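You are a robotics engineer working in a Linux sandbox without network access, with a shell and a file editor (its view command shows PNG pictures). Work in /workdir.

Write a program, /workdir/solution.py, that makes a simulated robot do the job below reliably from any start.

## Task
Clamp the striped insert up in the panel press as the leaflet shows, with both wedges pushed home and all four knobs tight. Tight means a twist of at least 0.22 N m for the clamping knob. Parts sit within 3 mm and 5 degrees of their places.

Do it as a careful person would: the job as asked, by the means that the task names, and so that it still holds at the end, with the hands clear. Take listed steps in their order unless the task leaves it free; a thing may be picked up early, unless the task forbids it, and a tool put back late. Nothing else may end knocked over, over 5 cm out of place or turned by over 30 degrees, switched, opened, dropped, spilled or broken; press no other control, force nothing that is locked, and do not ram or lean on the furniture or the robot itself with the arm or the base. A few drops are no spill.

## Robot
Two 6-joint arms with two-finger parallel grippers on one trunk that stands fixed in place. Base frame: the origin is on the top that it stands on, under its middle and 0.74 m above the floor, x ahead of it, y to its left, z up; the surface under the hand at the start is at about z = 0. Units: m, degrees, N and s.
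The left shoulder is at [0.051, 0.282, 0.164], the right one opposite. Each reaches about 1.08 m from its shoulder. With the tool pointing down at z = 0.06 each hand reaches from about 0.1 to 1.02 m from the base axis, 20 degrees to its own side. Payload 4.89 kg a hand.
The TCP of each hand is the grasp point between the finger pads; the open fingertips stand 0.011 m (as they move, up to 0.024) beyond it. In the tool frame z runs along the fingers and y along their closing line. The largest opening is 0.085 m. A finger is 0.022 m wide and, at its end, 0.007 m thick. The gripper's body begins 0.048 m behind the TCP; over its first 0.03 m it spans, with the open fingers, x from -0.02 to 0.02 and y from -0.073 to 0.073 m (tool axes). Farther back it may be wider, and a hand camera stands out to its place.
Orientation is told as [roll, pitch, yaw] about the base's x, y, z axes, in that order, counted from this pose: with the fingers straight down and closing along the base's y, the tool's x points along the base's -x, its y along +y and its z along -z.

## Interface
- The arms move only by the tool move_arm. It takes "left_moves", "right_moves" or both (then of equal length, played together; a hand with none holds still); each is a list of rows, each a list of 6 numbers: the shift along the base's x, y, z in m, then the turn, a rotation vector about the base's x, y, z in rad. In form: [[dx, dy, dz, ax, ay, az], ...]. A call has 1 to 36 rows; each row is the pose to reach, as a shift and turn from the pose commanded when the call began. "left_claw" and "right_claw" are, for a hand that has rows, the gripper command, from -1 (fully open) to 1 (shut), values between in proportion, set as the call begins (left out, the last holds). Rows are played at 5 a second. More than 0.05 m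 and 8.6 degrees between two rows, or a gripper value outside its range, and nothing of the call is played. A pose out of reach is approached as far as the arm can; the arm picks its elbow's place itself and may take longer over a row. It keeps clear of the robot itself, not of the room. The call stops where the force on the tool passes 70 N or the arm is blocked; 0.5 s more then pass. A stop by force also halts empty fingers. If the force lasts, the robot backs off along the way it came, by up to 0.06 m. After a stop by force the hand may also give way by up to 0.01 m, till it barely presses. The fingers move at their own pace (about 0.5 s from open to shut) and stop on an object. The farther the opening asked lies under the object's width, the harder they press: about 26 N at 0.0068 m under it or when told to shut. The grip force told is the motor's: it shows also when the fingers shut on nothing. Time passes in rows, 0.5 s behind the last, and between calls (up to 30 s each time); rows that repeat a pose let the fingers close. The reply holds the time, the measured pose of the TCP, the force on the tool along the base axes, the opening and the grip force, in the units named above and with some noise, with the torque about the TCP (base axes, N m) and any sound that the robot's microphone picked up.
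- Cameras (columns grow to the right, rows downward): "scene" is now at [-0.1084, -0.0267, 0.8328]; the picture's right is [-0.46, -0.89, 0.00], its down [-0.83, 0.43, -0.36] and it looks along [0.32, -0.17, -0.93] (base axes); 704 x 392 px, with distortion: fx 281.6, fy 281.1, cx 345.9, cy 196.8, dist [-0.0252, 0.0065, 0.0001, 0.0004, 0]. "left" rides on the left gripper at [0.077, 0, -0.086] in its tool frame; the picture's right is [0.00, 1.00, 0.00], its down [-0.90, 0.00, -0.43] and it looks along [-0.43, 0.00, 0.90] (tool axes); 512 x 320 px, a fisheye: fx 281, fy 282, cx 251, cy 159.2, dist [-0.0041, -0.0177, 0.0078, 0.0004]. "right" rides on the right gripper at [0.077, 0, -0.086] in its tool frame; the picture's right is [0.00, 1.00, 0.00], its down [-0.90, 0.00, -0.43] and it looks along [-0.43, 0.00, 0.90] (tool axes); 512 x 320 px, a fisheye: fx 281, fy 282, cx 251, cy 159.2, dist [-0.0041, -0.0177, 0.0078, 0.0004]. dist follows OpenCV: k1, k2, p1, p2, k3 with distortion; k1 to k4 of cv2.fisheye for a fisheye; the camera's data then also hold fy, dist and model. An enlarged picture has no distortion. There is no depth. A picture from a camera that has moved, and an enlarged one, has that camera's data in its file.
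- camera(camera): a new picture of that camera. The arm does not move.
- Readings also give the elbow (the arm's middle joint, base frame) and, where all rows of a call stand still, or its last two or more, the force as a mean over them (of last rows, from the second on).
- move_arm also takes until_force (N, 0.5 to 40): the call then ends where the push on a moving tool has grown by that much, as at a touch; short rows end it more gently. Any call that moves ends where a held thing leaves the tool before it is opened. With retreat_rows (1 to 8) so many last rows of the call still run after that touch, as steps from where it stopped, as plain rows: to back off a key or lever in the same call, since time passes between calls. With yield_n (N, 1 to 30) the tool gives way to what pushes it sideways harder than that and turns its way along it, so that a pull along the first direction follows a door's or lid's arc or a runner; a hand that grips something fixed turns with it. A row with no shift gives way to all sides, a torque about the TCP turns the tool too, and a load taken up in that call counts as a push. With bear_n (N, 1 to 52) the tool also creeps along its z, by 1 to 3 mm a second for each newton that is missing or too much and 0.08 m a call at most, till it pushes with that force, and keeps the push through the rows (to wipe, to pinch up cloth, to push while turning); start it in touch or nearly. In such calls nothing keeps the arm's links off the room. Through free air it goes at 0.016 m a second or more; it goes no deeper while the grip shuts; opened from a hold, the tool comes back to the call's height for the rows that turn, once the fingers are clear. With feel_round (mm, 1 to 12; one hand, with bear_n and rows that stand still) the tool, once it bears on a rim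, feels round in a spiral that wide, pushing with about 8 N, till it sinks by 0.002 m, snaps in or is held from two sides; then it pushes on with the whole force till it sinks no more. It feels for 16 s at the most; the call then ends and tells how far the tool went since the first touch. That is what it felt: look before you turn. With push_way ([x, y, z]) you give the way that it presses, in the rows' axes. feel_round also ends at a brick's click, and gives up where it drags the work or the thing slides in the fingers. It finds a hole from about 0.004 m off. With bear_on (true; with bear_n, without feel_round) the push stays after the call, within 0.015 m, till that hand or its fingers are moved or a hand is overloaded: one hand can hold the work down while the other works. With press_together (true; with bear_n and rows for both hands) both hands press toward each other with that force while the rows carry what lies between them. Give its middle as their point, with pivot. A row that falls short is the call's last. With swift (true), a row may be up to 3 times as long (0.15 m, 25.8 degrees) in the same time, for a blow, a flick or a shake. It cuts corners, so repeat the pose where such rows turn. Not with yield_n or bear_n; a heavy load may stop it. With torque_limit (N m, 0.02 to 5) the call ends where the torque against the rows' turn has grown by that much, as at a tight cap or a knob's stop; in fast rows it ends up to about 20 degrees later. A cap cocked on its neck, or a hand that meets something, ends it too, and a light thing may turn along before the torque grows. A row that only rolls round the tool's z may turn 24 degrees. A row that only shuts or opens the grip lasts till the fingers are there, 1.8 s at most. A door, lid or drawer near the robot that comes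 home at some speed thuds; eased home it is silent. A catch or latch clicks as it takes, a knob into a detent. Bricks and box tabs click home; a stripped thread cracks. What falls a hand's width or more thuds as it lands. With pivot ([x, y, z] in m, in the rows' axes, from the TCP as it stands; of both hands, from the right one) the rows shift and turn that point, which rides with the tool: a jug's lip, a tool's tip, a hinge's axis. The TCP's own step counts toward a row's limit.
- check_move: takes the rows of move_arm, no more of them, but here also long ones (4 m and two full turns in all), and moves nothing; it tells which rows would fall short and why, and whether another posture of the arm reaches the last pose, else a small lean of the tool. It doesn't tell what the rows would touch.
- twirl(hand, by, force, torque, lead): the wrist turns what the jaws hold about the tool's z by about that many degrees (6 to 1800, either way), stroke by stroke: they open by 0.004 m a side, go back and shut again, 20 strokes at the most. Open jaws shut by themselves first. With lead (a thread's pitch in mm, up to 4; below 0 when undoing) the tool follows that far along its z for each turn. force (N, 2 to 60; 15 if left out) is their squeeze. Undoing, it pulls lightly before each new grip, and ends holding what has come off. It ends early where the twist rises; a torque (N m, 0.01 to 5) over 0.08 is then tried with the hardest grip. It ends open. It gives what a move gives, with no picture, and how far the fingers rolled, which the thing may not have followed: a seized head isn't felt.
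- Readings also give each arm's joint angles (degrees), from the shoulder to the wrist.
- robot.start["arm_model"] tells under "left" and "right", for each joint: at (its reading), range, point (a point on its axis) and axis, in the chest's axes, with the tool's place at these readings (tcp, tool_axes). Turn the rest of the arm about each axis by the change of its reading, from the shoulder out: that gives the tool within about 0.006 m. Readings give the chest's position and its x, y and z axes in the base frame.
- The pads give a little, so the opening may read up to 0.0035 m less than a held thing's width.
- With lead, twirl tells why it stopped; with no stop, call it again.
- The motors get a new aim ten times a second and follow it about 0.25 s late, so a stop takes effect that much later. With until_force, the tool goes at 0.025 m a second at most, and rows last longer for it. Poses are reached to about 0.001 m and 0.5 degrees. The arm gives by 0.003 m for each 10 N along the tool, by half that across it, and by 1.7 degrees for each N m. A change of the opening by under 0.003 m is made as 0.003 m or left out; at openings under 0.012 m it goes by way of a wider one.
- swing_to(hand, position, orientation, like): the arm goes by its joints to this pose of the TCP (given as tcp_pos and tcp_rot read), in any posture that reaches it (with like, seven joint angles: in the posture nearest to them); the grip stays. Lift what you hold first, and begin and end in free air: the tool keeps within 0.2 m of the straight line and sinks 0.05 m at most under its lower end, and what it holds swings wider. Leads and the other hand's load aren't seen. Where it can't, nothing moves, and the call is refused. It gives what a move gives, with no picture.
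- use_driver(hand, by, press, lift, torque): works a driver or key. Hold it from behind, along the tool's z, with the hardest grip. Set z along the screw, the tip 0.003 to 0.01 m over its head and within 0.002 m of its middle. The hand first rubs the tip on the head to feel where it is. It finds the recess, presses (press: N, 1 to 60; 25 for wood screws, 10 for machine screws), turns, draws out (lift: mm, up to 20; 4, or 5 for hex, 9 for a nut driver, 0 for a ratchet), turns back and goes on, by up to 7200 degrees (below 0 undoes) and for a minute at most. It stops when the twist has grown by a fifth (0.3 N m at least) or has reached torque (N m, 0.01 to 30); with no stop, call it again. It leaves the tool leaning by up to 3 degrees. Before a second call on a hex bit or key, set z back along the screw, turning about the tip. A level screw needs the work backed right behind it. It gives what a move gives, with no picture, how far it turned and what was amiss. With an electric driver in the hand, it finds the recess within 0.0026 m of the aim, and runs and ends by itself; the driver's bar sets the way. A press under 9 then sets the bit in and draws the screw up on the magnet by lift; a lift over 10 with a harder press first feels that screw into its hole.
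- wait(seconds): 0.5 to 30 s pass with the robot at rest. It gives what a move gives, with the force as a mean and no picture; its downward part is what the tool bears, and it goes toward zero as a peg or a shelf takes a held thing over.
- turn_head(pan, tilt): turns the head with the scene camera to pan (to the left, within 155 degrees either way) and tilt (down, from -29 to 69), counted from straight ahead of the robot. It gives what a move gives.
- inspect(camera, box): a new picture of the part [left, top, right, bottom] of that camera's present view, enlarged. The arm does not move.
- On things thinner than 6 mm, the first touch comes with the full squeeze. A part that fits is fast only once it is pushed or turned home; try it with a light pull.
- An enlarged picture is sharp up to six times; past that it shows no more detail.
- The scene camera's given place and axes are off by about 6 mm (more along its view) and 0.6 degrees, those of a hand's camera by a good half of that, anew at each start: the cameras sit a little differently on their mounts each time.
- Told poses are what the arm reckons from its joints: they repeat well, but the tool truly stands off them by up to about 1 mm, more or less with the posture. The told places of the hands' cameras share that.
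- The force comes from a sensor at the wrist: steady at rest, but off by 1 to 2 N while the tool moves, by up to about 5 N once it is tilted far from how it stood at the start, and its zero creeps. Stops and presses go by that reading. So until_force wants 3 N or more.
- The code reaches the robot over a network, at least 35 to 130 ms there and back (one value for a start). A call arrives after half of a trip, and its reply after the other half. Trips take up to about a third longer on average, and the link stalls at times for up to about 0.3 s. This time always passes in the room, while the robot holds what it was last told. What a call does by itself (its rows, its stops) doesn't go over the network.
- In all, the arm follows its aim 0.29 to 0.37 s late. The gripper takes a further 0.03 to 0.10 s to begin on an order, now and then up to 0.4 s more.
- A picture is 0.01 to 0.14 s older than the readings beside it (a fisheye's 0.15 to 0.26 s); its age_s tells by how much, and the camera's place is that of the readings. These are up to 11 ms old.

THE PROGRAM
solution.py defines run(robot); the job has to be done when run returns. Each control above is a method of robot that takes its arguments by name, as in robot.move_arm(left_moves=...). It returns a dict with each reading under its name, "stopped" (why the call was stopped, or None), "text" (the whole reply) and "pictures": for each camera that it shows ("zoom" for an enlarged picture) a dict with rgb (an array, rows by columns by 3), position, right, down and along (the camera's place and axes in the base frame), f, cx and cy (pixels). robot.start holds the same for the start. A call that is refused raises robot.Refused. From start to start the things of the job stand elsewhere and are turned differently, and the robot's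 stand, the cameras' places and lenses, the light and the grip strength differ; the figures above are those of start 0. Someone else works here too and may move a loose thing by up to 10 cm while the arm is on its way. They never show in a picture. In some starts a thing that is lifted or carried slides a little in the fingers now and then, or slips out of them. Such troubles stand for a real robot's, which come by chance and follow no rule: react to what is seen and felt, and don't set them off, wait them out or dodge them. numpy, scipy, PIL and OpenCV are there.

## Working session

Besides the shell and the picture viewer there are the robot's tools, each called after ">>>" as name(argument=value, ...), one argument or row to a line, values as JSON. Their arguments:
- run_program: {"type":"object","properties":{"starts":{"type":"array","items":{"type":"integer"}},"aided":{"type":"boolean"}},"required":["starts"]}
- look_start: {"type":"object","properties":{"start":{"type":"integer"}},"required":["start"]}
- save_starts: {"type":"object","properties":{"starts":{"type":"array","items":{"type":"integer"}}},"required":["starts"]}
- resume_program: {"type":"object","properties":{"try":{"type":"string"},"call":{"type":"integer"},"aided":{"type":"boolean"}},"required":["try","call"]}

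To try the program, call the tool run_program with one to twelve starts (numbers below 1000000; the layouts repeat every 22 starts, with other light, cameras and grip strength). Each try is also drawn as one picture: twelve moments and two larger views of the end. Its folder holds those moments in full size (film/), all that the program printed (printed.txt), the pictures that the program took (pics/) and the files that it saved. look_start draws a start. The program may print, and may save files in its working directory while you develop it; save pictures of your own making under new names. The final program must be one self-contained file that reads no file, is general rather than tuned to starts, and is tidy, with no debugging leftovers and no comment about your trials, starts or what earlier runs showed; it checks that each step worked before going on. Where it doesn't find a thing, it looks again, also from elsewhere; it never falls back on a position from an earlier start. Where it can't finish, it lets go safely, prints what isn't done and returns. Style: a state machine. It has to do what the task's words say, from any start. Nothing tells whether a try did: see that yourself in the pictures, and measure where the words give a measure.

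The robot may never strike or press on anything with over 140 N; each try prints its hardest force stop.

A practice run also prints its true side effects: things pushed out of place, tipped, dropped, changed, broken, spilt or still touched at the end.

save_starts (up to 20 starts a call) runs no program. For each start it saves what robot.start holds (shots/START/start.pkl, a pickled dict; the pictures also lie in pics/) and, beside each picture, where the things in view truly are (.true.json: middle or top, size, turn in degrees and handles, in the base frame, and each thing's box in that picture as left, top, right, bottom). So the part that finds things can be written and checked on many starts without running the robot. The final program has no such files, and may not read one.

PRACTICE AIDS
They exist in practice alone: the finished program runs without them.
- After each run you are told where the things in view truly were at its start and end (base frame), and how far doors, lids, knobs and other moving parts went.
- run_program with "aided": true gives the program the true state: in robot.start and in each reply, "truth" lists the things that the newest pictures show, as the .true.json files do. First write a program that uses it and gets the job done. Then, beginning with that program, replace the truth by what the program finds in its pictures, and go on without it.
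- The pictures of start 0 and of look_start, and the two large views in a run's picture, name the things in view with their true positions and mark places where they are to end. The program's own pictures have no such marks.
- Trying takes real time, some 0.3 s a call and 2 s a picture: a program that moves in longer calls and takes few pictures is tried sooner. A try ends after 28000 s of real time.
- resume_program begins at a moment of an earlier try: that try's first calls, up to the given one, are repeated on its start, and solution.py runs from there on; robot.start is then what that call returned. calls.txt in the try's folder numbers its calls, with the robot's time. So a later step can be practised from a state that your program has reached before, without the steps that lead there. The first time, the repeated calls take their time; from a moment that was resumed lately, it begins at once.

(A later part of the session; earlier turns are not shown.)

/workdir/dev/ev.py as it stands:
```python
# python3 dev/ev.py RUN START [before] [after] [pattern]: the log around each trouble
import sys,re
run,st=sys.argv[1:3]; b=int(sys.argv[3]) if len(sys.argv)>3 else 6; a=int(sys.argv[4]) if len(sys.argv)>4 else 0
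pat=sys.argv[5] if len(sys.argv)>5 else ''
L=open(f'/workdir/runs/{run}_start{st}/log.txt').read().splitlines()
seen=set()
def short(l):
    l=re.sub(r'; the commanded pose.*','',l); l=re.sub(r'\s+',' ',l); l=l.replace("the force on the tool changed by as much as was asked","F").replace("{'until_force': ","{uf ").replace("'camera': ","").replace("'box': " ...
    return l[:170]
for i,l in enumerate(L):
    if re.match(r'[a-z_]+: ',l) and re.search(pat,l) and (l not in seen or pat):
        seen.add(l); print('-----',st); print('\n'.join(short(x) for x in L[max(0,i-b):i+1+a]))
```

>>> run_program(
  starts=[33,34,36,37,38,39,40,41,44,45,46,48],
)

```text
start 33: the program ran to its end; ended at 1288 s after 696 calls; force stops 0; side effects: none; picture: runs/034_start33/film.png
truly, at the start (base frame, m): maple stave middle [0.174, -0.324, 0.007], turned -85.0 degrees; walnut strip middle [0.243, -0.387, 0.007], turned -87.0 degrees; padauk stave middle [0.296, -0.409, 0.007], turned -87.0 degrees; walnut strip middle [0.345, -0.448, 0.007], turned -85.0 degrees; maple stave middle [0.404, -0.417, 0.007], turned 88.0 degrees; pressure bar middle [0.541, -0.438, 0.006], turned 13.0 degrees; wedge middle [0.486, 0.132, 0.006], turned 32.0 degrees; caul middle [0.207, 0.023, 0.01], turned -81.0 degrees; wedge middle [0.449, 0.279, 0.006], turned 62.0 degrees; caul middle [0.271, 0.099, 0.01], turned -93.0 degrees; thick washer middle [0.215, 0.156, 0.013], turned -84.0 degrees; thick washer middle [0.265, 0.16, 0.013], turned -92.0 degrees; thick washer middle [0.33, 0.158, 0.013], turned -90.0 degrees; thick washer middle [0.39, 0.158, 0.013], turned -90.0 degrees; clamping knob middle [0.209, 0.313, 0.012], turned 111.0 degrees; clamping knob middle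 [0.111, 0.166, 0.012], turned 147.0 degrees
truly, at the end (base frame, m): maple stave middle [0.269, -0.12, 0.031], turned -90.0 degrees; walnut strip middle [0.293, -0.119, 0.031], turned -90.0 degrees; padauk stave middle [0.317, -0.12, 0.031], turned -90.0 degrees; walnut strip middle [0.341, -0.119, 0.031], turned -90.0 degrees; maple stave middle [0.365, -0.12, 0.031], turned 90.0 degrees; pressure bar middle [0.242, -0.12, 0.03], turned 90.0 degrees; wedge middle [0.224, -0.053, 0.03], turned 94.0 degrees; caul middle [0.304, -0.18, 0.048], turned -90.0 degrees; wedge middle [0.224, -0.187, 0.03], turned -94.0 degrees; caul middle [0.304, -0.06, 0.048], turned -90.0 degrees; thick washer middle [0.2, -0.059, 0.059], turned -34.0 degrees; thick washer middle [0.2, -0.18, 0.059], turned -133.0 degrees; thick washer middle [0.408, -0.06, 0.059], turned -91.0 degrees; thick washer middle [0.409, -0.18, 0.059], turned -91.0 degrees; clamping knob middle [0.408, -0.18, 0.073], turned 14.0 degrees; clamping knob middle [0.408, -0.06, 0.073], turned 26.0 degrees
pick: the fingers didn't shut on the knob
Done: the insert is clamped up in the press.

start 34: the program ran to its end; ended at 1265 s after 685 calls; force stops 0; side effects: none; picture: runs/034_start34/film.png
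truly, at the start (base frame, m): maple stave middle [0.072, -0.164, 0.007], turned -84.0 degrees; walnut strip middle [0.207, -0.321, 0.007], turned 108.0 degrees; padauk stave middle [0.313, -0.323, 0.007], turned -94.0 degrees; walnut strip middle [0.363, -0.274, 0.007], turned -92.0 degrees; maple stave middle [0.416, -0.295, 0.007], turned -91.0 degrees; pressure bar middle [0.467, -0.143, 0.006], turned -88.0 degrees; wedge middle [0.454, 0.0, 0.006], turned 86.0 degrees; caul middle [0.287, 0.086, 0.01], turned -87.0 degrees; wedge middle [0.299, 0.306, 0.006], turned 98.0 degrees; caul middle [0.264, 0.145, 0.01], turned -89.0 degrees; thick washer middle [0.21, 0.208, 0.013], turned -90.0 degrees; thick washer middle [0.284, 0.21, 0.013], turned -88.0 degrees; thick washer middle [0.332, 0.208, 0.013], turned -95.0 degrees; thick washer middle [0.39, 0.208, 0.013], turned -90.0 degrees; clamping knob middle [0.405, 0.325, 0.012], turned -122.0 degrees; clamping knob middle [0.141, 0.198, 0.012], turned -107.0 degrees
truly, at the end (base frame, m): maple stave middle [0.269, -0.07, 0.031], turned -90.0 degrees; walnut strip middle [0.293, -0.07, 0.031], turned 90.0 degrees; padauk stave middle [0.317, -0.07, 0.031], turned -90.0 degrees; walnut strip middle [0.341, -0.07, 0.031], turned -90.0 degrees; maple stave middle [0.365, -0.07, 0.031], turned -90.0 degrees; pressure bar middle [0.242, -0.07, 0.03], turned -90.0 degrees; wedge middle [0.225, -0.136, 0.03], turned -94.0 degrees; caul middle [0.304, -0.01, 0.048], turned -90.0 degrees; wedge middle [0.224, -0.004, 0.03], turned 94.0 degrees; caul middle [0.305, -0.13, 0.048], turned -90.0 degrees; thick washer middle [0.201, -0.13, 0.059], turned -88.0 degrees; thick washer middle [0.2, -0.009, 0.059],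 turned -87.0 degrees; thick washer middle [0.408, -0.13, 0.059], turned -93.0 degrees; thick washer middle [0.408, -0.01, 0.059], turned -121.0 degrees; clamping knob middle [0.2, -0.01, 0.073], turned -149.0 degrees; clamping knob middle [0.2, -0.13, 0.073], turned 0.0 degrees
approach: the caul isn't where it was seen
approach: the caul isn't where it was seen
approach: the caul isn't where it was seen
Done: the insert is clamped up in the press.

start 36: the program ran to its end; ended at 1257 s after 657 calls; force stops 0; side effects: none; picture: runs/034_start36/film.png
truly, at the start (base frame, m): maple stave middle [0.107, -0.224, 0.007], turned -28.0 degrees; walnut strip middle [0.25, -0.332, 0.007], turned -83.0 degrees; padauk stave middle [0.312, -0.275, 0.007], turned -88.0 degrees; walnut strip middle [0.362, -0.302, 0.007], turned -85.0 degrees; maple stave middle [0.419, -0.292, 0.007], turned -83.0 degrees; pressure bar middle [0.474, -0.302, 0.006], turned -90.0 degrees; wedge middle [0.467, 0.262, 0.006], turned -119.0 degrees; caul middle [0.301, 0.078, 0.01], turned -93.0 degrees; wedge middle [0.281, 0.386, 0.006], turned -159.0 degrees; caul middle [0.281, 0.161, 0.01], turned -92.0 degrees; thick washer middle [0.21, 0.208, 0.013], turned -90.0 degrees; thick washer middle [0.27, 0.208, 0.013], turned -90.0 degrees; thick washer middle [0.33, 0.208, 0.013], turned -90.0 degrees; thick washer middle [0.401, 0.211, 0.013], turned -92.0 degrees; clamping knob middle [0.12, -0.04, 0.012], turned 165.0 degrees; clamping knob middle [0.457, 0.174, 0.012], turned 82.0 degrees
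truly, at the end (base frame, m): maple stave middle [0.269, -0.07, 0.031], turned -90.0 degrees; walnut strip middle [0.293, -0.069, 0.031], turned -90.0 degrees; padauk stave middle [0.317, -0.07, 0.031], turned -90.0 degrees; walnut strip middle [0.341, -0.071, 0.031], turned -90.0 degrees; maple stave middle [0.365, -0.069, 0.031], turned -90.0 degrees; pressure bar middle [0.242, -0.07, 0.03], turned -90.0 degrees; wedge middle [0.224, -0.136, 0.03], turned -94.0 degrees; caul middle [0.304, -0.13, 0.048], turned -90.0 degrees; wedge middle [0.224, -0.003, 0.03], turned 94.0 degrees; caul middle [0.304, -0.01, 0.048], turned -90.0 degrees; thick washer middle [0.2, -0.13, 0.059], turned -78.0 degrees; thick washer middle [0.2, -0.009, 0.059], turned -89.0 degrees; thick washer middle [0.408, -0.01, 0.059], turned -93.0 degrees; thick washer middle [0.408, -0.13, 0.059], turned -91.0 degrees; clamping knob middle [0.2, -0.13, 0.073], turned -173.0 degrees; clamping knob middle [0.408, -0.01, 0.073], turned 36.0 degrees
pick: the hand was stopped: stopped in row 4 (right hand): the held thing left the tool; the commanded pose is now the measured one
Done: the insert is clamped up in the press.

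start 37: the program ran to its end; ended at 1358 s after 691 calls; force stops 0; side effects: none; picture: runs/034_start37/film.png
truly, at the start (base frame, m): maple stave middle [0.122, -0.227, 0.007], turned -31.0 degrees; walnut strip middle [0.238, -0.398, 0.007], turned -100.0 degrees; padauk stave middle [0.31, -0.344, 0.007], turned -94.0 degrees; walnut strip middle [0.372, -0.343, 0.007], turned -83.0 degrees; maple stave middle [0.426, -0.32, 0.007], turned -91.0 degrees; pressure bar middle [0.474, -0.352, 0.006], turned -90.0 degrees; wedge middle [0.57, 0.221, 0.006], turned -103.0 degrees; caul middle [0.283, 0.028, 0.01], turned 94.0 degrees; wedge middle [0.465, 0.223, 0.006], turned -121.0 degrees; caul middle [0.317, 0.093, 0.01], turned -87.0 degrees; thick washer middle [0.204, 0.157, 0.013], turned -82.0 degrees; thick washer middle [0.281, 0.157, 0.013], turned -93.0 degrees; thick washer middle [0.328, 0.146, 0.008], turned -90.0 degrees; thick washer middle [0.39, 0.158, 0.013], turned -90.0 degrees; clamping knob middle [0.213, 0.24, 0.012], turned 26.0 degrees; clamping knob middle [0.327, 0.213, 0.012], turned -158.0 degrees
truly, at the end (base frame, m): maple stave middle [0.365, -0.12, 0.031], turned -90.0 degrees; walnut strip middle [0.293, -0.12, 0.031], turned -90.0 degrees; padauk stave middle [0.317, -0.119, 0.031], turned -90.0 degrees; walnut strip middle [0.341, -0.119, 0.031], turned -90.0 degrees; maple stave middle [0.269, -0.12, 0.031], turned -90.0 degrees; pressure bar middle [0.242, -0.119, 0.03], turned -90.0 degrees; wedge middle [0.225, -0.054, 0.03], turned 94.0 degrees; caul middle [0.304, -0.18, 0.048], turned 90.0 degrees; wedge middle [0.224, -0.187, 0.03], turned -94.0 degrees; caul middle [0.304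, -0.06, 0.048], turned -90.0 degrees; thick washer middle [0.2, -0.059, 0.059], turned -23.0 degrees; thick washer middle [0.408, -0.059, 0.059], turned -96.0 degrees; thick washer middle [0.2, -0.179, 0.059], turned 2.0 degrees; thick washer middle [0.408, -0.179, 0.059], turned -91.0 degrees; clamping knob middle [0.408, -0.18, 0.073], turned -102.0 degrees; clamping knob middle [0.2, -0.06, 0.073], turned -102.0 degrees
approach: the washer isn't where it was seen
Done: the insert is clamped up in the press.

start 38: the program ran to its end; ended at 1383 s after 721 calls; force stops 0; side effects: none; picture: runs/034_start38/film.png
truly, at the start (base frame, m): maple stave middle [0.128, -0.279, 0.007], turned 97.0 degrees; walnut strip middle [0.202, -0.276, 0.007], turned -86.0 degrees; padauk stave middle [0.254, -0.352, 0.007], turned -94.0 degrees; walnut strip middle [0.313, -0.302, 0.007], turned -90.0 degrees; maple stave middle [0.361, -0.274, 0.007], turned -92.0 degrees; pressure bar middle [0.407, -0.335, 0.006], turned -90.0 degrees; wedge middle [0.26, 0.142, 0.006], turned 140.0 degrees; caul middle [0.259, 0.08, 0.01], turned -91.0 degrees; wedge middle [0.148, 0.289, 0.006], turned -130.0 degrees; caul middle [0.038, 0.179, 0.01], turned 15.0 degrees; thick washer middle [0.165, 0.206, 0.013], turned -87.0 degrees; thick washer middle [0.22, 0.208, 0.013], turned -90.0 degrees; thick washer middle [0.279, 0.205, 0.013], turned -89.0 degrees; thick washer middle [0.35, 0.206, 0.013], turned -93.0 degrees; clamping knob middle [0.306, 0.355, 0.012], turned 61.0 degrees; clamping knob middle [0.345, 0.283, 0.012], turned -28.0 degrees
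truly, at the end (base frame, m): maple stave middle [0.219, -0.07, 0.031], turned 90.0 degrees; walnut strip middle [0.243, -0.07, 0.031], turned -90.0 degrees; padauk stave middle [0.267, -0.07, 0.031], turned -90.0 degrees; walnut strip middle [0.291, -0.069, 0.031], turned -90.0 degrees; maple stave middle [0.315, -0.069, 0.031], turned -90.0 degrees; pressure bar middle [0.192, -0.07, 0.03], turned -90.0 degrees; wedge middle [0.174, -0.004, 0.03], turned 94.0 degrees; caul middle [0.254, -0.01, 0.048], turned -90.0 degrees; wedge middle [0.174, -0.137, 0.03], turned -94.0 degrees; caul middle [0.254, -0.13, 0.048], turned -90.0 degrees; thick washer middle [0.15, -0.01, 0.059], turned -86.0 degrees; thick washer middle [0.15, -0.13, 0.059], turned -77.0 degrees; thick washer middle [0.358, -0.13, 0.059], turned -87.0 degrees; thick washer middle [0.358, -0.01, 0.059], turned -64.0 degrees; clamping knob middle [0.15, -0.13, 0.073], turned 105.0 degrees; clamping knob middle [0.358, -0.01, 0.073], turned -85.0 degrees
seat: the maple stave doesn't show in the hand as it should
Done: the insert is clamped up in the press.

start 39: the program ran to its end; ended at 1401 s after 752 calls; force stops 0; side effects: none; picture: runs/034_start39/film.png
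truly, at the start (base frame, m): maple stave middle [0.049, -0.237, 0.007], turned -159.0 degrees; walnut strip middle [0.203, -0.34, 0.007], turned -100.0 degrees; padauk stave middle [0.456, -0.141, 0.007], turned -90.0 degrees; walnut strip middle [0.32, -0.314, 0.007], turned -118.0 degrees; maple stave middle [0.413, -0.362, 0.007], turned -91.0 degrees; pressure bar middle [0.441, -0.507, 0.006], turned 170.0 degrees; wedge middle [0.592, 0.156, 0.006], turned -154.0 degrees; caul middle [0.275, 0.018, 0.01], turned 94.0 degrees; wedge middle [0.305, 0.32, 0.006], turned 110.0 degrees; caul middle [0.312, 0.095, 0.01], turned -82.0 degrees; thick washer middle [0.212, 0.161, 0.013], turned -94.0 degrees; thick washer middle [0.276, 0.156, 0.013], turned -88.0 degrees; thick washer middle [0.33, 0.158, 0.013], turned -90.0 degrees; thick washer middle [0.383, 0.157, 0.013], turned -84.0 degrees; clamping knob middle [0.015, 0.215, 0.012], turned 174.0 degrees; clamping knob middle [0.065, 0.071, 0.012], turned 168.0 degrees
truly, at the end (base frame, m): maple stave middle [0.269, -0.121, 0.031], turned -90.0 degrees; walnut strip middle [0.293, -0.12, 0.031], turned -90.0 degrees; padauk stave middle [0.317, -0.12, 0.031], turned -90.0 degrees; walnut strip middle [0.341, -0.119, 0.031], turned -90.0 degrees; maple stave middle [0.365, -0.119, 0.031], turned -90.0 degrees; pressure bar middle [0.242, -0.12, 0.03], turned -90.0 degrees; wedge middle [0.225, -0.186, 0.03], turned -94.0 degrees; caul middle [0.304, -0.18, 0.048], turned 90.0 degrees; wedge middle [0.224, -0.054, 0.03], turned 94.0 degrees; caul middle [0.304, -0.06, 0.048], turned -90.0 degrees; thick washer middle [0.2, -0.059, 0.059], turned -18.0 degrees; thick washer middle [0.408, -0.18,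 0.059], turned -89.0 degrees; thick washer middle [0.408, -0.059, 0.059], turned -92.0 degrees; thick washer middle [0.2, -0.179, 0.059], turned -114.0 degrees; clamping knob middle [0.2, -0.06, 0.073], turned -149.0 degrees; clamping knob middle [0.2, -0.18, 0.073], turned 50.0 degrees
approach: the padauk stave isn't where it was seen
pick: the fingers met something beside the padauk stave
carry: the arm was stopped on its way: stopped in row 9 (right hand): the held thing left the tool; the commanded pose is now the measured one
Done: the insert is clamped up in the press.

start 40: the program ran to its end; ended at 1309 s after 715 calls; force stops 0; side effects: none; picture: runs/034_start40/film.png
truly, at the start (base frame, m): maple stave middle [0.141, -0.211, 0.007], turned 110.0 degrees; walnut strip middle [0.266, -0.401, 0.007], turned 90.0 degrees; padauk stave middle [0.309, -0.352, 0.007], turned -90.0 degrees; walnut strip middle [0.354, -0.341, 0.007], turned -90.0 degrees; maple stave middle [0.417, -0.352, 0.007], turned -90.0 degrees; pressure bar middle [0.521, -0.449, 0.006], turned -130.0 degrees; wedge middle [0.367, 0.219, 0.006], turned -150.0 degrees; caul middle [0.269, 0.016, 0.01], turned -90.0 degrees; wedge middle [0.233, 0.338, 0.006], turned 78.0 degrees; caul middle [0.27, 0.089, 0.01], turned 89.0 degrees; thick washer middle [0.199, 0.158, 0.013], turned -95.0 degrees; thick washer middle [0.265, 0.157, 0.013], turned -95.0 degrees; thick washer middle [0.341, 0.159, 0.013], turned -86.0 degrees; thick washer middle [0.395, 0.158, 0.013], turned -85.0 degrees; clamping knob middle [0.109, 0.186, 0.012], turned -88.0 degrees; clamping knob middle [0.071, 0.083, 0.012], turned 142.0 degrees
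truly, at the end (base frame, m): maple stave middle [0.269, -0.12, 0.031], turned 90.0 degrees; walnut strip middle [0.293, -0.121, 0.031], turned 90.0 degrees; padauk stave middle [0.317, -0.119, 0.031], turned -90.0 degrees; walnut strip middle [0.341, -0.12, 0.031], turned -90.0 degrees; maple stave middle [0.365, -0.12, 0.031], turned -90.0 degrees; pressure bar middle [0.242, -0.12, 0.03], turned -90.0 degrees; wedge middle [0.224, -0.053, 0.03], turned 94.0 degrees; caul middle [0.304, -0.18, 0.048], turned -90.0 degrees; wedge middle [0.224, -0.186, 0.03], turned -94.0 degrees; caul middle [0.305, -0.06, 0.048], turned 90.0 degrees; thick washer middle [0.408, -0.18, 0.059], turned -98.0 degrees; thick washer middle [0.2, -0.059, 0.059], turned -98.0 degrees; thick washer middle [0.2, -0.18, 0.059], turned -102.0 degrees; thick washer middle [0.408, -0.059, 0.059], turned -101.0 degrees; clamping knob middle [0.408, -0.06, 0.073], turned 145.0 degrees; clamping knob middle [0.2, -0.18, 0.073], turned -93.0 degrees
Done: the insert is clamped up in the press.

start 41: the program ran to its end; ended at 2157 s after 964 calls; force stops 0; side effects: none; picture: runs/034_start41/film.png
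truly, at the start (base frame, m): maple stave middle [0.059, -0.273, 0.007], turned -139.0 degrees; walnut strip middle [0.223, -0.392, 0.007], turned -77.0 degrees; padauk stave middle [0.31, -0.337, 0.007], turned -94.0 degrees; walnut strip middle [0.357, -0.333, 0.007], turned -89.0 degrees; maple stave middle [0.409, -0.386, 0.007], turned -93.0 degrees; pressure bar middle [0.542, -0.429, 0.006], turned 34.0 degrees; wedge middle [0.08, 0.059, 0.006], turned -83.0 degrees; caul middle [0.255, 0.014, 0.01], turned -89.0 degrees; wedge middle [0.469, 0.221, 0.006], turned -147.0 degrees; caul middle [0.306, 0.069, 0.01], turned -95.0 degrees; thick washer middle [0.21, 0.158, 0.013], turned -90.0 degrees; thick washer middle [0.27, 0.158, 0.013], turned -90.0 degrees; thick washer middle [0.33, 0.158, 0.013], turned -90.0 degrees; thick washer middle [0.375, 0.161, 0.013], turned -89.0 degrees; clamping knob middle [0.136, 0.276, 0.012], turned 175.0 degrees; clamping knob middle [0.569, 0.257, 0.012], turned 45.0 degrees
truly, at the end (base frame, m): maple stave middle [0.269, -0.12, 0.031], turned -90.0 degrees; walnut strip middle [0.293, -0.119, 0.031], turned -90.0 degrees; padauk stave middle [0.317, -0.12, 0.031], turned -90.0 degrees; walnut strip middle [0.341, -0.121, 0.031], turned -90.0 degrees; maple stave middle [0.365, -0.119, 0.031], turned -90.0 degrees; pressure bar middle [0.242, -0.119, 0.03], turned 90.0 degrees; wedge middle [0.225, -0.186, 0.03], turned -94.0 degrees; caul middle [0.305, -0.18, 0.048], turned -90.0 degrees; wedge middle [0.225, -0.054, 0.03], turned 94.0 degrees; caul middle [0.304, -0.06, 0.048], turned -90.0 degrees; thick washer middle [0.2, -0.059, 0.059], turned -15.0 degrees; thick washer middle [0.408, -0.06, 0.059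], turned -91.0 degrees; thick washer middle [0.408, -0.179, 0.059], turned -105.0 degrees; thick washer middle [0.2, -0.18, 0.059], turned -120.0 degrees; clamping knob middle [0.408, -0.06, 0.073], turned 26.0 degrees; clamping knob middle [0.408, -0.18, 0.073], turned -103.0 degrees
seat: the maple stave doesn't show in the hand as it should
approach: no hand can get at a wedge
approach: no hand can get at a wedge
approach: the wedge isn't where it was seen
approach: the wedge isn't where it was seen
approach: the wedge isn't where it was seen
Done: the insert is clamped up in the press.

start 44: the program ran to its end; ended at 1279 s after 694 calls; force stops 0; side effects: none; picture: runs/034_start44/film.png
truly, at the start (base frame, m): maple stave middle [0.202, -0.32, 0.007], turned 131.0 degrees; walnut strip middle [0.189, -0.193, 0.007], turned 175.0 degrees; padauk stave middle [0.317, -0.277, 0.007], turned -87.0 degrees; walnut strip middle [0.419, -0.334, 0.007], turned -99.0 degrees; maple stave middle [0.463, -0.103, 0.007], turned -87.0 degrees; pressure bar middle [0.511, -0.419, 0.006], turned 119.0 degrees; wedge middle [0.592, 0.216, 0.006], turned -72.0 degrees; caul middle [0.293, 0.101, 0.01], turned -92.0 degrees; wedge middle [0.473, 0.252, 0.006], turned -91.0 degrees; caul middle [0.333, 0.156, 0.01], turned -85.0 degrees; thick washer middle [0.21, 0.208, 0.013], turned -90.0 degrees; thick washer middle [0.259, 0.21, 0.013], turned -87.0 degrees; thick washer middle [0.33, 0.208, 0.013], turned -90.0 degrees; thick washer middle [0.373, 0.209, 0.013], turned -94.0 degrees; clamping knob middle [0.291, 0.299, 0.012], turned -126.0 degrees; clamping knob middle [0.071, 0.141, 0.012], turned 101.0 degrees
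truly, at the end (base frame, m): maple stave middle [0.365, -0.07, 0.031], turned 90.0 degrees; walnut strip middle [0.341, -0.07, 0.031], turned 90.0 degrees; padauk stave middle [0.317, -0.07, 0.031], turned -90.0 degrees; walnut strip middle [0.293, -0.071, 0.031], turned -90.0 degrees; maple stave middle [0.269, -0.069, 0.031], turned -90.0 degrees; pressure bar middle [0.242, -0.07, 0.03], turned 90.0 degrees; wedge middle [0.225, -0.004, 0.03], turned 94.0 degrees; caul middle [0.303, -0.129, 0.048], turned -90.0 degrees; wedge middle [0.224, -0.136, 0.03], turned -94.0 degrees; caul middle [0.304, -0.01, 0.048], turned -90.0 degrees; thick washer middle [0.2, -0.13, 0.059], turned -92.0 degrees; thick washer middle [0.2, -0.009, 0.059], turned -103.0 degrees; thick washer middle [0.408, -0.009, 0.059], turned -120.0 degrees; thick washer middle [0.407, -0.13, 0.059], turned -139.0 degrees; clamping knob middle [0.408, -0.01, 0.073], turned 141.0 degrees; clamping knob middle [0.2, -0.13, 0.073], turned -178.0 degrees
carry: the arm was stopped on its way: stopped in row 12 (left hand): the held thing left the tool; the commanded pose is now the measured one
Done: the insert is clamped up in the press.

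start 45: the program ran to its end; ended at 1218 s after 646 calls; force stops 0; side effects: none; picture: runs/034_start45/film.png
truly, at the start (base frame, m): maple stave middle [0.168, -0.282, 0.007], turned -95.0 degrees; walnut strip middle [0.221, -0.394, 0.007], turned 88.0 degrees; padauk stave middle [0.318, -0.307, 0.007], turned -93.0 degrees; walnut strip middle [0.363, -0.302, 0.007], turned -90.0 degrees; maple stave middle [0.408, -0.289, 0.007], turned -87.0 degrees; pressure bar middle [0.555, -0.366, 0.006], turned -38.0 degrees; wedge middle [0.462, 0.119, 0.006], turned 106.0 degrees; caul middle [0.258, 0.1, 0.01], turned -90.0 degrees; wedge middle [0.439, -0.012, 0.006], turned 87.0 degrees; caul middle [0.275, 0.15, 0.01], turned -90.0 degrees; thick washer middle [0.225, 0.208, 0.013], turned -84.0 degrees; thick washer middle [0.27, 0.208, 0.013], turned -90.0 degrees; thick washer middle [0.319, 0.209, 0.013], turned -87.0 degrees; thick washer middle [0.38, 0.205, 0.013], turned -94.0 degrees; clamping knob middle [0.415, 0.284, 0.012], turned 151.0 degrees; clamping knob middle [0.106, 0.207, 0.012], turned 50.0 degrees
truly, at the end (base frame, m): maple stave middle [0.365, -0.07, 0.031], turned -90.0 degrees; walnut strip middle [0.341, -0.07, 0.031], turned 90.0 degrees; padauk stave middle [0.317, -0.07, 0.031], turned -90.0 degrees; walnut strip middle [0.293, -0.07, 0.031], turned -90.0 degrees; maple stave middle [0.269, -0.07, 0.031], turned -90.0 degrees; pressure bar middle [0.242, -0.07, 0.03], turned 90.0 degrees; wedge middle [0.224, -0.003, 0.03], turned 94.0 degrees; caul middle [0.303, -0.01, 0.048], turned -90.0 degrees; wedge middle [0.225, -0.136, 0.03], turned -94.0 degrees; caul middle [0.304, -0.129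, 0.048], turned -90.0 degrees; thick washer middle [0.2, -0.13, 0.059], turned -79.0 degrees; thick washer middle [0.2, -0.009, 0.059], turned -89.0 degrees; thick washer middle [0.408, -0.13, 0.059], turned -91.0 degrees; thick washer middle [0.408, -0.01, 0.059], turned -65.0 degrees; clamping knob middle [0.2, -0.13, 0.073], turned -161.0 degrees; clamping knob middle [0.2, -0.01, 0.073], turned 145.0 degrees
Done: the insert is clamped up in the press.

start 46: the program ran to its end; ended at 1328 s after 690 calls; force stops 0; side effects: none; picture: runs/034_start46/film.png
truly, at the start (base frame, m): maple stave middle [0.205, -0.327, 0.007], turned -86.0 degrees; walnut strip middle [0.255, -0.352, 0.007], turned -90.0 degrees; padauk stave middle [0.303, -0.344, 0.007], turned -93.0 degrees; walnut strip middle [0.371, -0.38, 0.007], turned -83.0 degrees; maple stave middle [0.426, -0.356, 0.007], turned 92.0 degrees; pressure bar middle [0.474, -0.352, 0.006], turned -90.0 degrees; wedge middle [0.22, 0.211, 0.006], turned 23.0 degrees; caul middle [0.362, 0.013, 0.01], turned -88.0 degrees; wedge middle [0.56, 0.21, 0.006], turned -76.0 degrees; caul middle [0.325, 0.108, 0.01], turned -90.0 degrees; thick washer middle [0.21, 0.158, 0.013], turned -90.0 degrees; thick washer middle [0.282, 0.156, 0.013], turned -93.0 degrees; thick washer middle [0.33, 0.158, 0.013], turned -90.0 degrees; thick washer middle [0.401, 0.157, 0.013], turned -87.0 degrees; clamping knob middle [0.161, 0.312, 0.012], turned 116.0 degrees; clamping knob middle [0.351, 0.212, 0.012], turned 96.0 degrees
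truly, at the end (base frame, m): maple stave middle [0.269, -0.12, 0.031], turned -90.0 degrees; walnut strip middle [0.293, -0.12, 0.031], turned -90.0 degrees; padauk stave middle [0.317, -0.119, 0.031], turned -90.0 degrees; walnut strip middle [0.341, -0.12, 0.031], turned -90.0 degrees; maple stave middle [0.365, -0.119, 0.031], turned 90.0 degrees; pressure bar middle [0.242, -0.119, 0.03], turned -90.0 degrees; wedge middle [0.225, -0.054, 0.03], turned 94.0 degrees; caul middle [0.305, -0.18, 0.048], turned -90.0 degrees; wedge middle [0.225, -0.186, 0.03], turned -94.0 degrees; caul middle [0.304, -0.06, 0.048], turned -90.0 degrees; thick washer middle [0.2, -0.18, 0.059], turned -121.0 degrees; thick washer middle [0.409, -0.18, 0.059], turned -96.0 degrees; thick washer middle [0.2, -0.059, 0.059], turned -102.0 degrees; thick washer middle [0.408, -0.06, 0.059], turned -87.0 degrees; clamping knob middle [0.408, -0.18, 0.073], turned -42.0 degrees; clamping knob middle [0.408, -0.06, 0.073], turned 82.0 degrees
pick: the fingers didn't shut on the wedge
Done: the insert is clamped up in the press.

start 48: the program ran to its end; ended at 1456 s after 836 calls; force stops 0; side effects: none; picture: runs/034_start48/film.png
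truly, at the start (base frame, m): maple stave middle [0.042, -0.202, 0.007], turned -56.0 degrees; walnut strip middle [0.142, -0.298, 0.007], turned -93.0 degrees; padauk stave middle [0.197, -0.298, 0.007], turned -92.0 degrees; walnut strip middle [0.281, -0.303, 0.007], turned -103.0 degrees; maple stave middle [0.428, -0.393, 0.007], turned 37.0 degrees; pressure bar middle [0.359, -0.127, 0.006], turned -89.0 degrees; wedge middle [0.243, 0.253, 0.006], turned -179.0 degrees; caul middle [0.182, 0.09, 0.01], turned -89.0 degrees; wedge middle [0.458, 0.252, 0.006], turned 126.0 degrees; caul middle [0.184, 0.152, 0.01], turned -98.0 degrees; thick washer middle [0.11, 0.208, 0.013], turned -90.0 degrees; thick washer middle [0.17, 0.208, 0.013], turned -90.0 degrees; thick washer middle [0.235, 0.207, 0.013], turned -91.0 degrees; thick washer middle [0.29, 0.208, 0.013], turned -90.0 degrees; clamping knob middle [0.376, 0.283, 0.012], turned 12.0 degrees; clamping knob middle [0.214, 0.395, 0.012], turned 30.0 degrees
truly, at the end (base frame, m): maple stave middle [0.169, -0.07, 0.031], turned -90.0 degrees; walnut strip middle [0.193, -0.07, 0.031], turned -90.0 degrees; padauk stave middle [0.217, -0.07, 0.031], turned -90.0 degrees; walnut strip middle [0.241, -0.07, 0.031], turned -90.0 degrees; maple stave middle [0.265, -0.07, 0.031], turned 90.0 degrees; pressure bar middle [0.142, -0.07, 0.03], turned -90.0 degrees; wedge middle [0.125, -0.004, 0.03], turned 94.0 degrees; caul middle [0.204, -0.01, 0.048], turned -90.0 degrees; wedge middle [0.124, -0.137, 0.03], turned -94.0 degrees; caul middle [0.204, -0.13, 0.048], turned -90.0 degrees; thick washer middle [0.101, -0.009, 0.059], turned 62.0 degrees; thick washer middle [0.1, -0.13, 0.059],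 turned -89.0 degrees; thick washer middle [0.308, -0.129, 0.059], turned -81.0 degrees; thick washer middle [0.308, -0.011, 0.059], turned -60.0 degrees; clamping knob middle [0.1, -0.13, 0.073], turned -41.0 degrees; clamping knob middle [0.1, -0.01, 0.073], turned -14.0 degrees
pick: the fingers didn't shut on the maple stave
Done: the insert is clamped up in the press.
```

```bash
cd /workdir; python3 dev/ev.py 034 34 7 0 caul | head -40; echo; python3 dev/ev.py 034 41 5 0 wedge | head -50
```

```text
----- 34
 # 266 inspect {'left', [204, 0, 303, 162]}
 fit press_in d [ 0.06 -0.21 0. 0.03 0. 0. ] sup 0.9 104
 fit inspect_seat d [ 0.09 0.76 -0.32 0.02 0.45 0. ] sup 1.0 58
== tick_off wedge call 266 t 471 cpu 46
== approach caul call 266 t 471 cpu 46
 # 268 l 28 [0.2267 0.1436 0.1152 1.1557] 0.038 err [ 0.2 -0.3 -0.1] [0.1, -0.1] F [-0.8 0.8 -0.4] w 0.038 g 0.1 
 # 269 inspect {'left', [81, 0, 423, 301]}
approach: the caul isn't where it was seen
----- 34
 # 299 inspect {'left', [188, 0, 316, 320]}
 fit press_in d [-0.35 -0.05 0. -0. 0. 0. ] sup 1.0 138
 fit inspect_seat d [0.25 0.01 0.02 0.13 0.1 0. ] sup 0.99 136
== tick_off caul call 299 t 518 cpu 56
== approach caul call 299 t 518 cpu 56
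 # 301 l 8 [0.2269 0.1446 0.1152 1.1948] 0.038 err [-0.5 -0.4 -0.2] [0.3, -0.1] F [-0.8 -0.2 -1. ] w 0.0383 g 0.0 
 # 302 inspect {'left', [80, 0, 422, 302]}
approach: the caul isn't where it was seen
----- 34
 fit fit_stray d [ -3.65 0.34 -26.24 1.15 -0.81 7.62] sup 0.63 506
 fit fit_stray d [-0.08 0.01 -0.32 0. 0.05 0. ] sup 0.63 506
 fit fit_stray d [ 0.05 -2.22 -36.53 1.12 -0.53 4.07] sup 0.66 629
 fit fit_stray d [ 0.14 0.64 2.53 0.6 -2.51 1.25] sup 0.59 603
== approach caul call 313 t 529 cpu 67
 # 315 l 6 [0.2187 0.1447 0.1152 1.1044] 0.038 err [ 0.2 0.2 -0.2] [0.0, 0.1] F [-0.7 -0.5 0.6] w 0.038 g 0.0 
 # 316 inspect {'left', [82, 0, 421, 306]}
approach: the caul isn't where it was seen

----- 41
 # 263 inspect {'right', [198, 0, 298, 163]}
 fit press_in d [-0.35 -0.16 0. 0.02 0. 0. ] sup 0.88 104
 fit inspect_seat d [-0.04 -0.26 -0.32 -0.06 0.39 0. ] sup 1.0 58
== tick_off wedge call 263 t 486 cpu 43
== approach wedge call 263 t 486 cpu 43
approach: no hand can get at a wedge
----- 41
 # 297 inspect {'scene', [110, 216, 360, 354]}
 # 298 inspect {'scene', [340, 91, 590, 229]}
 # 299 inspect {'scene', [340, 216, 590, 354]}
 fit search d [-0.04 0.04 -0.15 -0.05 0. 0. ] sup 0.96 868
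== approach wedge call 299 t 597 cpu 119
approach: no hand can get at a wedge
----- 41
== approach wedge call 337 t 717 cpu 194
 # 338 r 34 [ 0.4311 -0.2553 0.38 4.6844] err [-0.3 -0.5 -0.2] [0.0, 0.1] F [-0.4 0.5 -0.4] w 0.0851 g 0.2 
 # 339 r 2 [ 0.3923 -0.192 0.38 15. ] err [ 0.3 -0.3 -0.9] [-0.5, 0.1] F [ 0. -0.2 -0.6] w 0.0851 g 0.0 
 # 341 r 25 [ 0.6274 -0.525 0.1124 3.6713] 0.0334 err [-0.6 0.8 -0.2] [-0.2, 0.1] F [-0.4 -0.3 -1.1] w 0.0337 g 0.1 
 # 342 inspect {'right', [160, 78, 338, 240]}
approach: the wedge isn't where it was seen
----- 41
== approach wedge call 378 t 848 cpu 274
 # 379 l 34 [ 0.4311 0.2557 0.38 -4.6844] err [0. 0.1 0. ] [0.2, 0.2] F [ 0.5 -0.2 -1.2] w 0.0 g 31.4 
 # 380 l 2 [ 0.3923 0.1924 0.38 -15. ] err [0.4 0.2 0.2] [0.4, 0.1] F [ 0.9 -0.2 -1. ] w 0.0 g 30.9 
 # 382 l 10 [ 0.421 0.0585 0.1124 -2.041 ] 0.0334 err [ 0. -0. 0.5] [0.0, 0.3] F [ 2.3 0.5 -1.3] w 0.034 g 0.2 
 # 383 inspect {'left', [154, 11, 347, 197]}
approach: the wedge isn't where it was seen
----- 41
== approach wedge call 419 t 949 cpu 331
 # 420 l 34 [ 0.4311 0.2557 0.38 -4.6844] err [-1.2 -0.5 0.1] [0.0, -0.3] F [-0.2 0.1 -1.3] w 0.0851 g 0.1 
 # 421 l 2 [ 0.3923 0.1924 0.38 -15. ] err [-1.1 -0.4 -0.2] [0.1, -0.2] F [ 1.1 -0.1 -1.8] w 0.0851 g 0.0 
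 # 423 l 19 [ 0.524 0.5124 0.1082 90. ] 0.085 err [-0.4 -0.4 -0.3] [-0.1, -0.1] F [ 1.3 -0.8 -0.7] w 0.0851 g 0.0 
 # 424 inspect {'left', [22, 53, 161, 212]}
approach: the wedge isn't where it was seen
```

View /workdir/runs/034_start41/film.png

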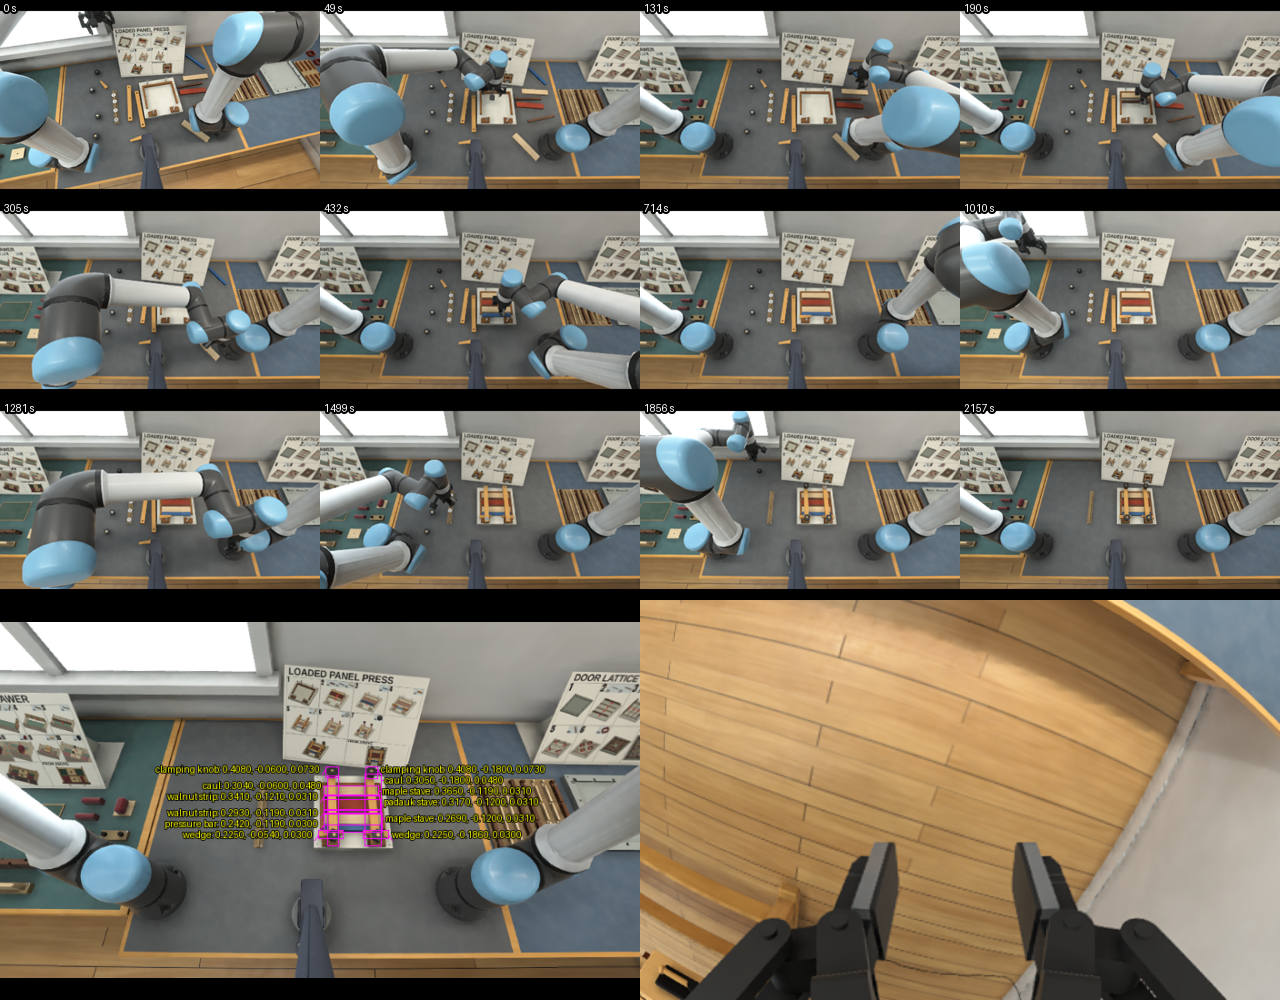

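```bash
cd /workdir && cat src/4_plan.py | sed -n 1,245p
```

```text
# ---------------------------------------------------------------- room to move

CRUISE = 0.115
TALL = 0.1
HAND_LENGTH = 0.12
KNOB_OPENING = 0.043
LEAN, LEAN_BACK = math.radians(50), math.radians(-35)
LEANING_HAND = np.array([(-0.03, 0.09, 0.0, 0.072, 0.0), (0.09, 0.16, 0.0, 0.07, 0.036), (0.16, 0.28, 0.0, 0.07, 0.09),
                         (-0.14, -0.03, 0.0, 0.045, 0.018)])
LEANING_WRIST = np.array([(-0.16, 0.06, 0.0, 0.13, 0.135)])


class Room:
    """What stands in the way, as points (x, y, top, foot). What overhangs counts as solid, except in a passage."""

    def __init__(self, points):
        self.points = points

    def near(self, point, radius):
        return Room(self.points[np.linalg.norm(self.points[:, :2] - point[:2], axis=1) < radius])

    def between(self, low, high=np.inf):
        return Room(self.points[(self.points[:, 2] > low) & (self.points[:, 2] <= high)])

    def offsets(self, pose, boxes, enough):
        """How far beside and how far under each box the points are that may come within this distance."""
        points = self.points[self.points[:, 2] > pose[2] + boxes[:, 4].min() - enough]
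        x, y = to_local(level(pose), points[:, :2]).T
        close = ((x > boxes[:, 0].min() - enough) & (x < boxes[:, 1].max() + enough)
                 & (abs(y) < boxes[:, 3].max() + enough))
        x, y, z = x[close], abs(y[close]), points[close, 2]
        x0, x1, y0, y1, underside = boxes.T[..., None]
        beside = np.hypot(np.maximum(x0 - x, x - x1).clip(0), np.maximum(y0 - y, y - y1).clip(0))
        return beside, pose[2] + underside - z

    def clearance(self, pose, boxes, enough=0.02):
        """The least distance from these boxes of a hand at this pose to anything."""
        beside, under = self.offsets(pose, boxes, enough)
        return float(np.hypot(beside, under.clip(0)).min(initial=enough))

    def passage(self, pose, boxes, enough):
        """The clearance of a hand that comes in low, so that all but its wrist passes under what overhangs."""
        over = self.points[:, 3] > pose[2] + HAND_LENGTH
        return min(Room(self.points[~over]).clearance(pose, boxes, enough),
                   Room(self.points[over]).clearance(pose, boxes[-2:], enough))

    def floor(self, pose, boxes, margin, over=0.014):
        """The height, that of the pose at least, at which the boxes pass over all that is within the margin."""
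        beside, under = self.offsets(pose, boxes, max(margin, over))
        return pose[2] + float((over - under[beside <= margin]).max(initial=0.0))


def part_box(part, droop=0.0):
    """A part as a box in the frame in which it is given."""
    body = part.body
    x, y = body.outline.T
    return np.array([(x.min(), x.max(), 0.0, abs(y).max(), body.foot - droop)])


def space_round(part, room, enough):
    """How near the part is to anything that rises over its underside."""
    return room.clearance(pose_at(part.frame, 0.0), part_box(Part(part.kind, np.zeros(3), -1.0)), enough)


@dataclass
class Grip:
    """A way to set the hand on something. load is the part in the hand's level frame.

    shift is a way to drag the part. A hand that stoops comes down where the drag ends, and goes in low from there.
    """
    pose: np.ndarray
    opening: float
    cost: float = 0.0
    part: Part = None
    load: Part = None
    shift: np.ndarray = None
    stoops: bool = False


def holds(part):
    """Places of the hand in a part's level frame, each with a cost.

    They keep a long part's end under the camera, and the top of a tumbled knob facing it.
    """
    kind = part.kind
    if kind.round:
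        up = to_local((0, 0, part.frame[2]), part.up)
        facing = math.degrees(math.atan2(up[1], up[0])) if any(part.tilt) else 0.0
        turns = np.arange(0, 360, 60 if kind is KNOB and not part.astray else 15)
        slopes = np.hypot(up[0], up[1]) * ring(1.0, len(turns))
        return [(compose((0, 0, facing + turn), (aside, 0, 0)), 200 * abs(aside) + 12 * abs(y) + 6 * part.tumbled * x)
                for turn, (x, y) in zip(turns, slopes)
                for aside in ((0.0, 0.0065, -0.0065) if any(part.tilt) else (0.0,))]
    if kind is WEDGE:
        return [((x, 0.0, flip), cost + flip / 120) for x, cost in ((0.023, 0.0), (0.008, 3.0)) for flip in (0, 180)]
    least = kind.length / 2 - (0.081 if kind is CAUL else 0.074)
    return [(compose((0, 0, flip), (-least - more, 0, 0)), 40 * more)
            for flip in (0.0, 180.0) for more in (0.0, 0.008, 0.016, 0.024)]


def grip_depth(part):
    """How far under a part's waist the fingertips go."""
    if part.kind is WASHER:
        return 0.003 if part.z == RAIL_TOP or any(part.tilt) else 0.0015
    if part.tumbled and part.kind is not KNOB:
        return -0.002
    return {BAR: 0.001, CAUL: 0.004, KNOB: 0.006}.get(part.kind, 0.003)


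def grips_on(part, room):
    """The grips for which there is room, best first."""
    kind, grips = part.kind, []
    room = room.near(part.frame, kind.length / 2 + 0.13)
    if space_round(part, room.between(TALL), 0.005) < 0.005:
        return grips
    if part.z != RAIL_TOP:
        room = room.between(part.body.foot + 0.001)
    lowest = 0.0 if kind is WASHER else part.body.foot + 0.002
    for place, cost in holds(part):
        along = 0.0 if kind.round else place[0]
        x, y, z = posed(part.state, np.array([along, 0.0, kind.waist]))
        frame, span = compose((x, y, part.frame[2]), np.subtract(place, (along, 0, 0))), part.span(along)
        pose = pose_at(frame, max(z - grip_depth(part), lowest) + tip_length(span))
        margin, opening = max((min(0.7 * play, room.clearance(pose, hand_boxes(span + 2 * play))), span + 2 * play)
                              for play in (0.007, 0.0045, 0.003, 0.002))
        overhead = room.between(TALL).clearance(pose, hand_boxes(opening))
        if margin > 0.0013 and overhead > 0.004:
            load = Part(kind, relative(frame, part.frame), part.z - pose[2], tilt=part.tilt)
            grips.append(Grip(pose, opening, cost + 1000 * (0.005 - margin) + 50 * (0.02 - overhead), part, load))
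    return sorted(grips, key=lambda grip: grip.cost)


def righting(load, width):
    """The ways, as yaws in the hand's frame, in which a lean of the hand turns a tumbled load towards its underside."""
    kind, (x, y, _) = load.kind, load.up
    if kind.round:
        return (0.0,) if load.tumbled and abs(y) < 0.3 and x < 0.3 else ()
    flat_width = Part(kind, np.zeros(3)).span(to_local(load.frame, (0.0, 0.0))[0])
    return (90.0, -90.0) if abs(width - kind.height) < abs(width - flat_width) - 0.001 else ()


def space_to_lean(arm, frame, room):
    """The clearance of a hand that leans along this frame's x with its fingers on the bench; 0 if the arm can't.

    The wrist has to stay out of the back of the neighbours' benches, where their leaflets stand.
    """
    wrist, leaning_back = to_world(frame, [(0.27 * math.sin(lean), 0.0) for lean in (LEAN, LEAN_BACK)])
    heading, reach = arm.heading(wrist)
    forearm = compose((*wrist, heading), (0.0, arm.side * WRIST_OFFSET / 2, 0.0))
    within = abs(forearm[1]) < (0.54 if forearm[0] < 0.38 else 0.43) and arm.heading(leaning_back)[1] > 0.27
    if abs(wrap(frame[2] - heading)) > 90 or not 0.25 < reach < 0.82 or not within:
        return 0.0
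    return min(room.clearance(pose_at(frame, 0.0), LEANING_HAND), room.clearance(pose_at(forearm, 0.0), LEANING_WRIST))


def fingertips_on(part):
    """Ways to bear on a part's top: with both fingertips, or with one of the open hand."""
    kind = part.kind
    opening = max(0.0, 0.4 * kind.length - 0.016)
    for turn, aside in itertools.product((90.0, -90.0), (0.0, 0.005, -0.005)):
        yield compose(part.frame, (0.0, aside, turn)), opening, 100 * abs(aside)
    for share, yaw, finger in itertools.product((0.0, 0.35, -0.35), range(0, 360, 15), (0.046, -0.046)):
        spot = to_world(part.frame, (share * kind.length, 0.0))
        yield compose((*spot, yaw), (0.0, finger, 0.0)), FULL_OPENING, 3.0 + 5 * abs(share)


def drags_for(part, room):
    """Ways to draw a hemmed-in part to where it can be taken, best first."""
    kind, drags = part.kind, []
    room = room.near(part.frame, kind.length / 2 + 0.22)
    beside = room.between(part.z + 0.003, TALL)
    tightest = space_round(part, beside, 0.003)
    for way in ring(1.0, 8) @ turn_z(part.frame[2])[:2, :2].T:
        ends = []
        for length in np.arange(0.004, 0.09, 0.004):
            moved = Part(kind, part.frame + [*(way * length), 0], part.z, tilt=part.tilt)
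            if space_round(moved, beside, 0.003) < tightest - 1e-4 or len(ends) > 4:
                break
            ends += [(grip.cost + 50 * length, length) for grip in grips_on(moved, room)[:1]]
        for frame, opening, cost in fingertips_on(part) if ends else ():
            pose, shift = pose_at(frame, part.z + kind.height + tip_length(opening)), np.r_[way * min(ends)[1], 0, 0]
            boxes = hand_boxes(opening)
            margin = min(room.clearance(pose + shift, boxes, 0.008),
                         *(room.passage(pose + shift * share, boxes, 0.008) for share in (0.0, 0.5)))
            if margin > 0.002:
                stoops = room.clearance(pose, boxes, 0.008) < margin
                cost += min(ends)[0] + 300 * (0.008 - margin) + 0.5 * stoops
                drags.append(Grip(pose + shift * stoops, opening, cost, part, shift=shift, stoops=stoops))
    return sorted(drags, key=lambda drag: drag.cost)


def sweep(arm, pose, room):
    """The highest and the lowest yaw of the widest roll that the hand can make round a knob here."""
    room, boxes = room.between(TALL).near(pose, 0.2), hand_boxes(KNOB_OPENING)

    def free(yaw):
        turned = np.array([*pose[:3], yaw])
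        return room.clearance(turned, boxes) > 0.002 and arm.clear_of_itself(turned, boxes)

    yaws = arm.heading(pose)[0] + np.arange(160, -161, -2.5)
    widest = max((list(run) for is_free, run in itertools.groupby(yaws, free) if is_free), key=len, default=[])
    if len(widest) < 4:
        raise Trouble("there is no room to turn the knob")
    return widest[0], widest[-1]


def courses(arm, start, goal):
    """Ways across: straight, round the arm's base, and with the turn or a bend in one half."""
    def through(*corners):
        path = [corners[0]]
        for a, b in zip(corners, corners[1:]):
            count = 1 + int(np.linalg.norm(b[:2] - a[:2]) / 0.015 + abs(b[3] - a[3]) / 8)
            path += list(np.linspace(a, b, count + 1)[1:])

    yield through(start, goal)
    yield through(start, *arm.arc(start, goal, 8))
    middle = (start + goal) / 2
    for ahead, yaw in itertools.product((0.0, 0.12), (start[3], goal[3])):
        yield through(start, np.array([middle[0] + ahead, *middle[1:3], yaw]), goal)


def routes(arm, goal, boxes, room, lowest):
    """Clear paths to a pose that stay as low as what they cross allows, best first."""
    start, goal = arm.aim, arm.unwound(goal)
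    low, tall = room.between(-1.0, TALL), room.between(TALL)
    margin = 0.9 * min(tall.clearance(pose, boxes) for pose in (start, goal))
    found = []
    for path in courses(arm, start, goal):
        path[:, 2] = lowest
        floors = np.array([max(low.floor(pose, boxes, 0.018), tall.floor(pose, boxes, margin)) for pose in path])
        floors[[0, -1]] = np.maximum(floors[[0, -1]], [start[2], goal[2]])
        moves = abs(np.diff(path, axis=0))
        along = np.r_[0.0, np.cumsum(np.hypot(moves[:, 0], moves[:, 1]) + 0.0015 * moves[:, 3])]
        path[:, 2] = (floors - (abs(along[:, None] - along) - 0.015).clip(0)).max(1)
        if floors.max() < 0.42 and all(arm.clear_of_itself(pose, boxes) for pose in path):
            found.append((floors.max() + 0.2 * along[-1], [*path, goal]))
    return [path for _, path in sorted(found, key=lambda way: way[0])]
```

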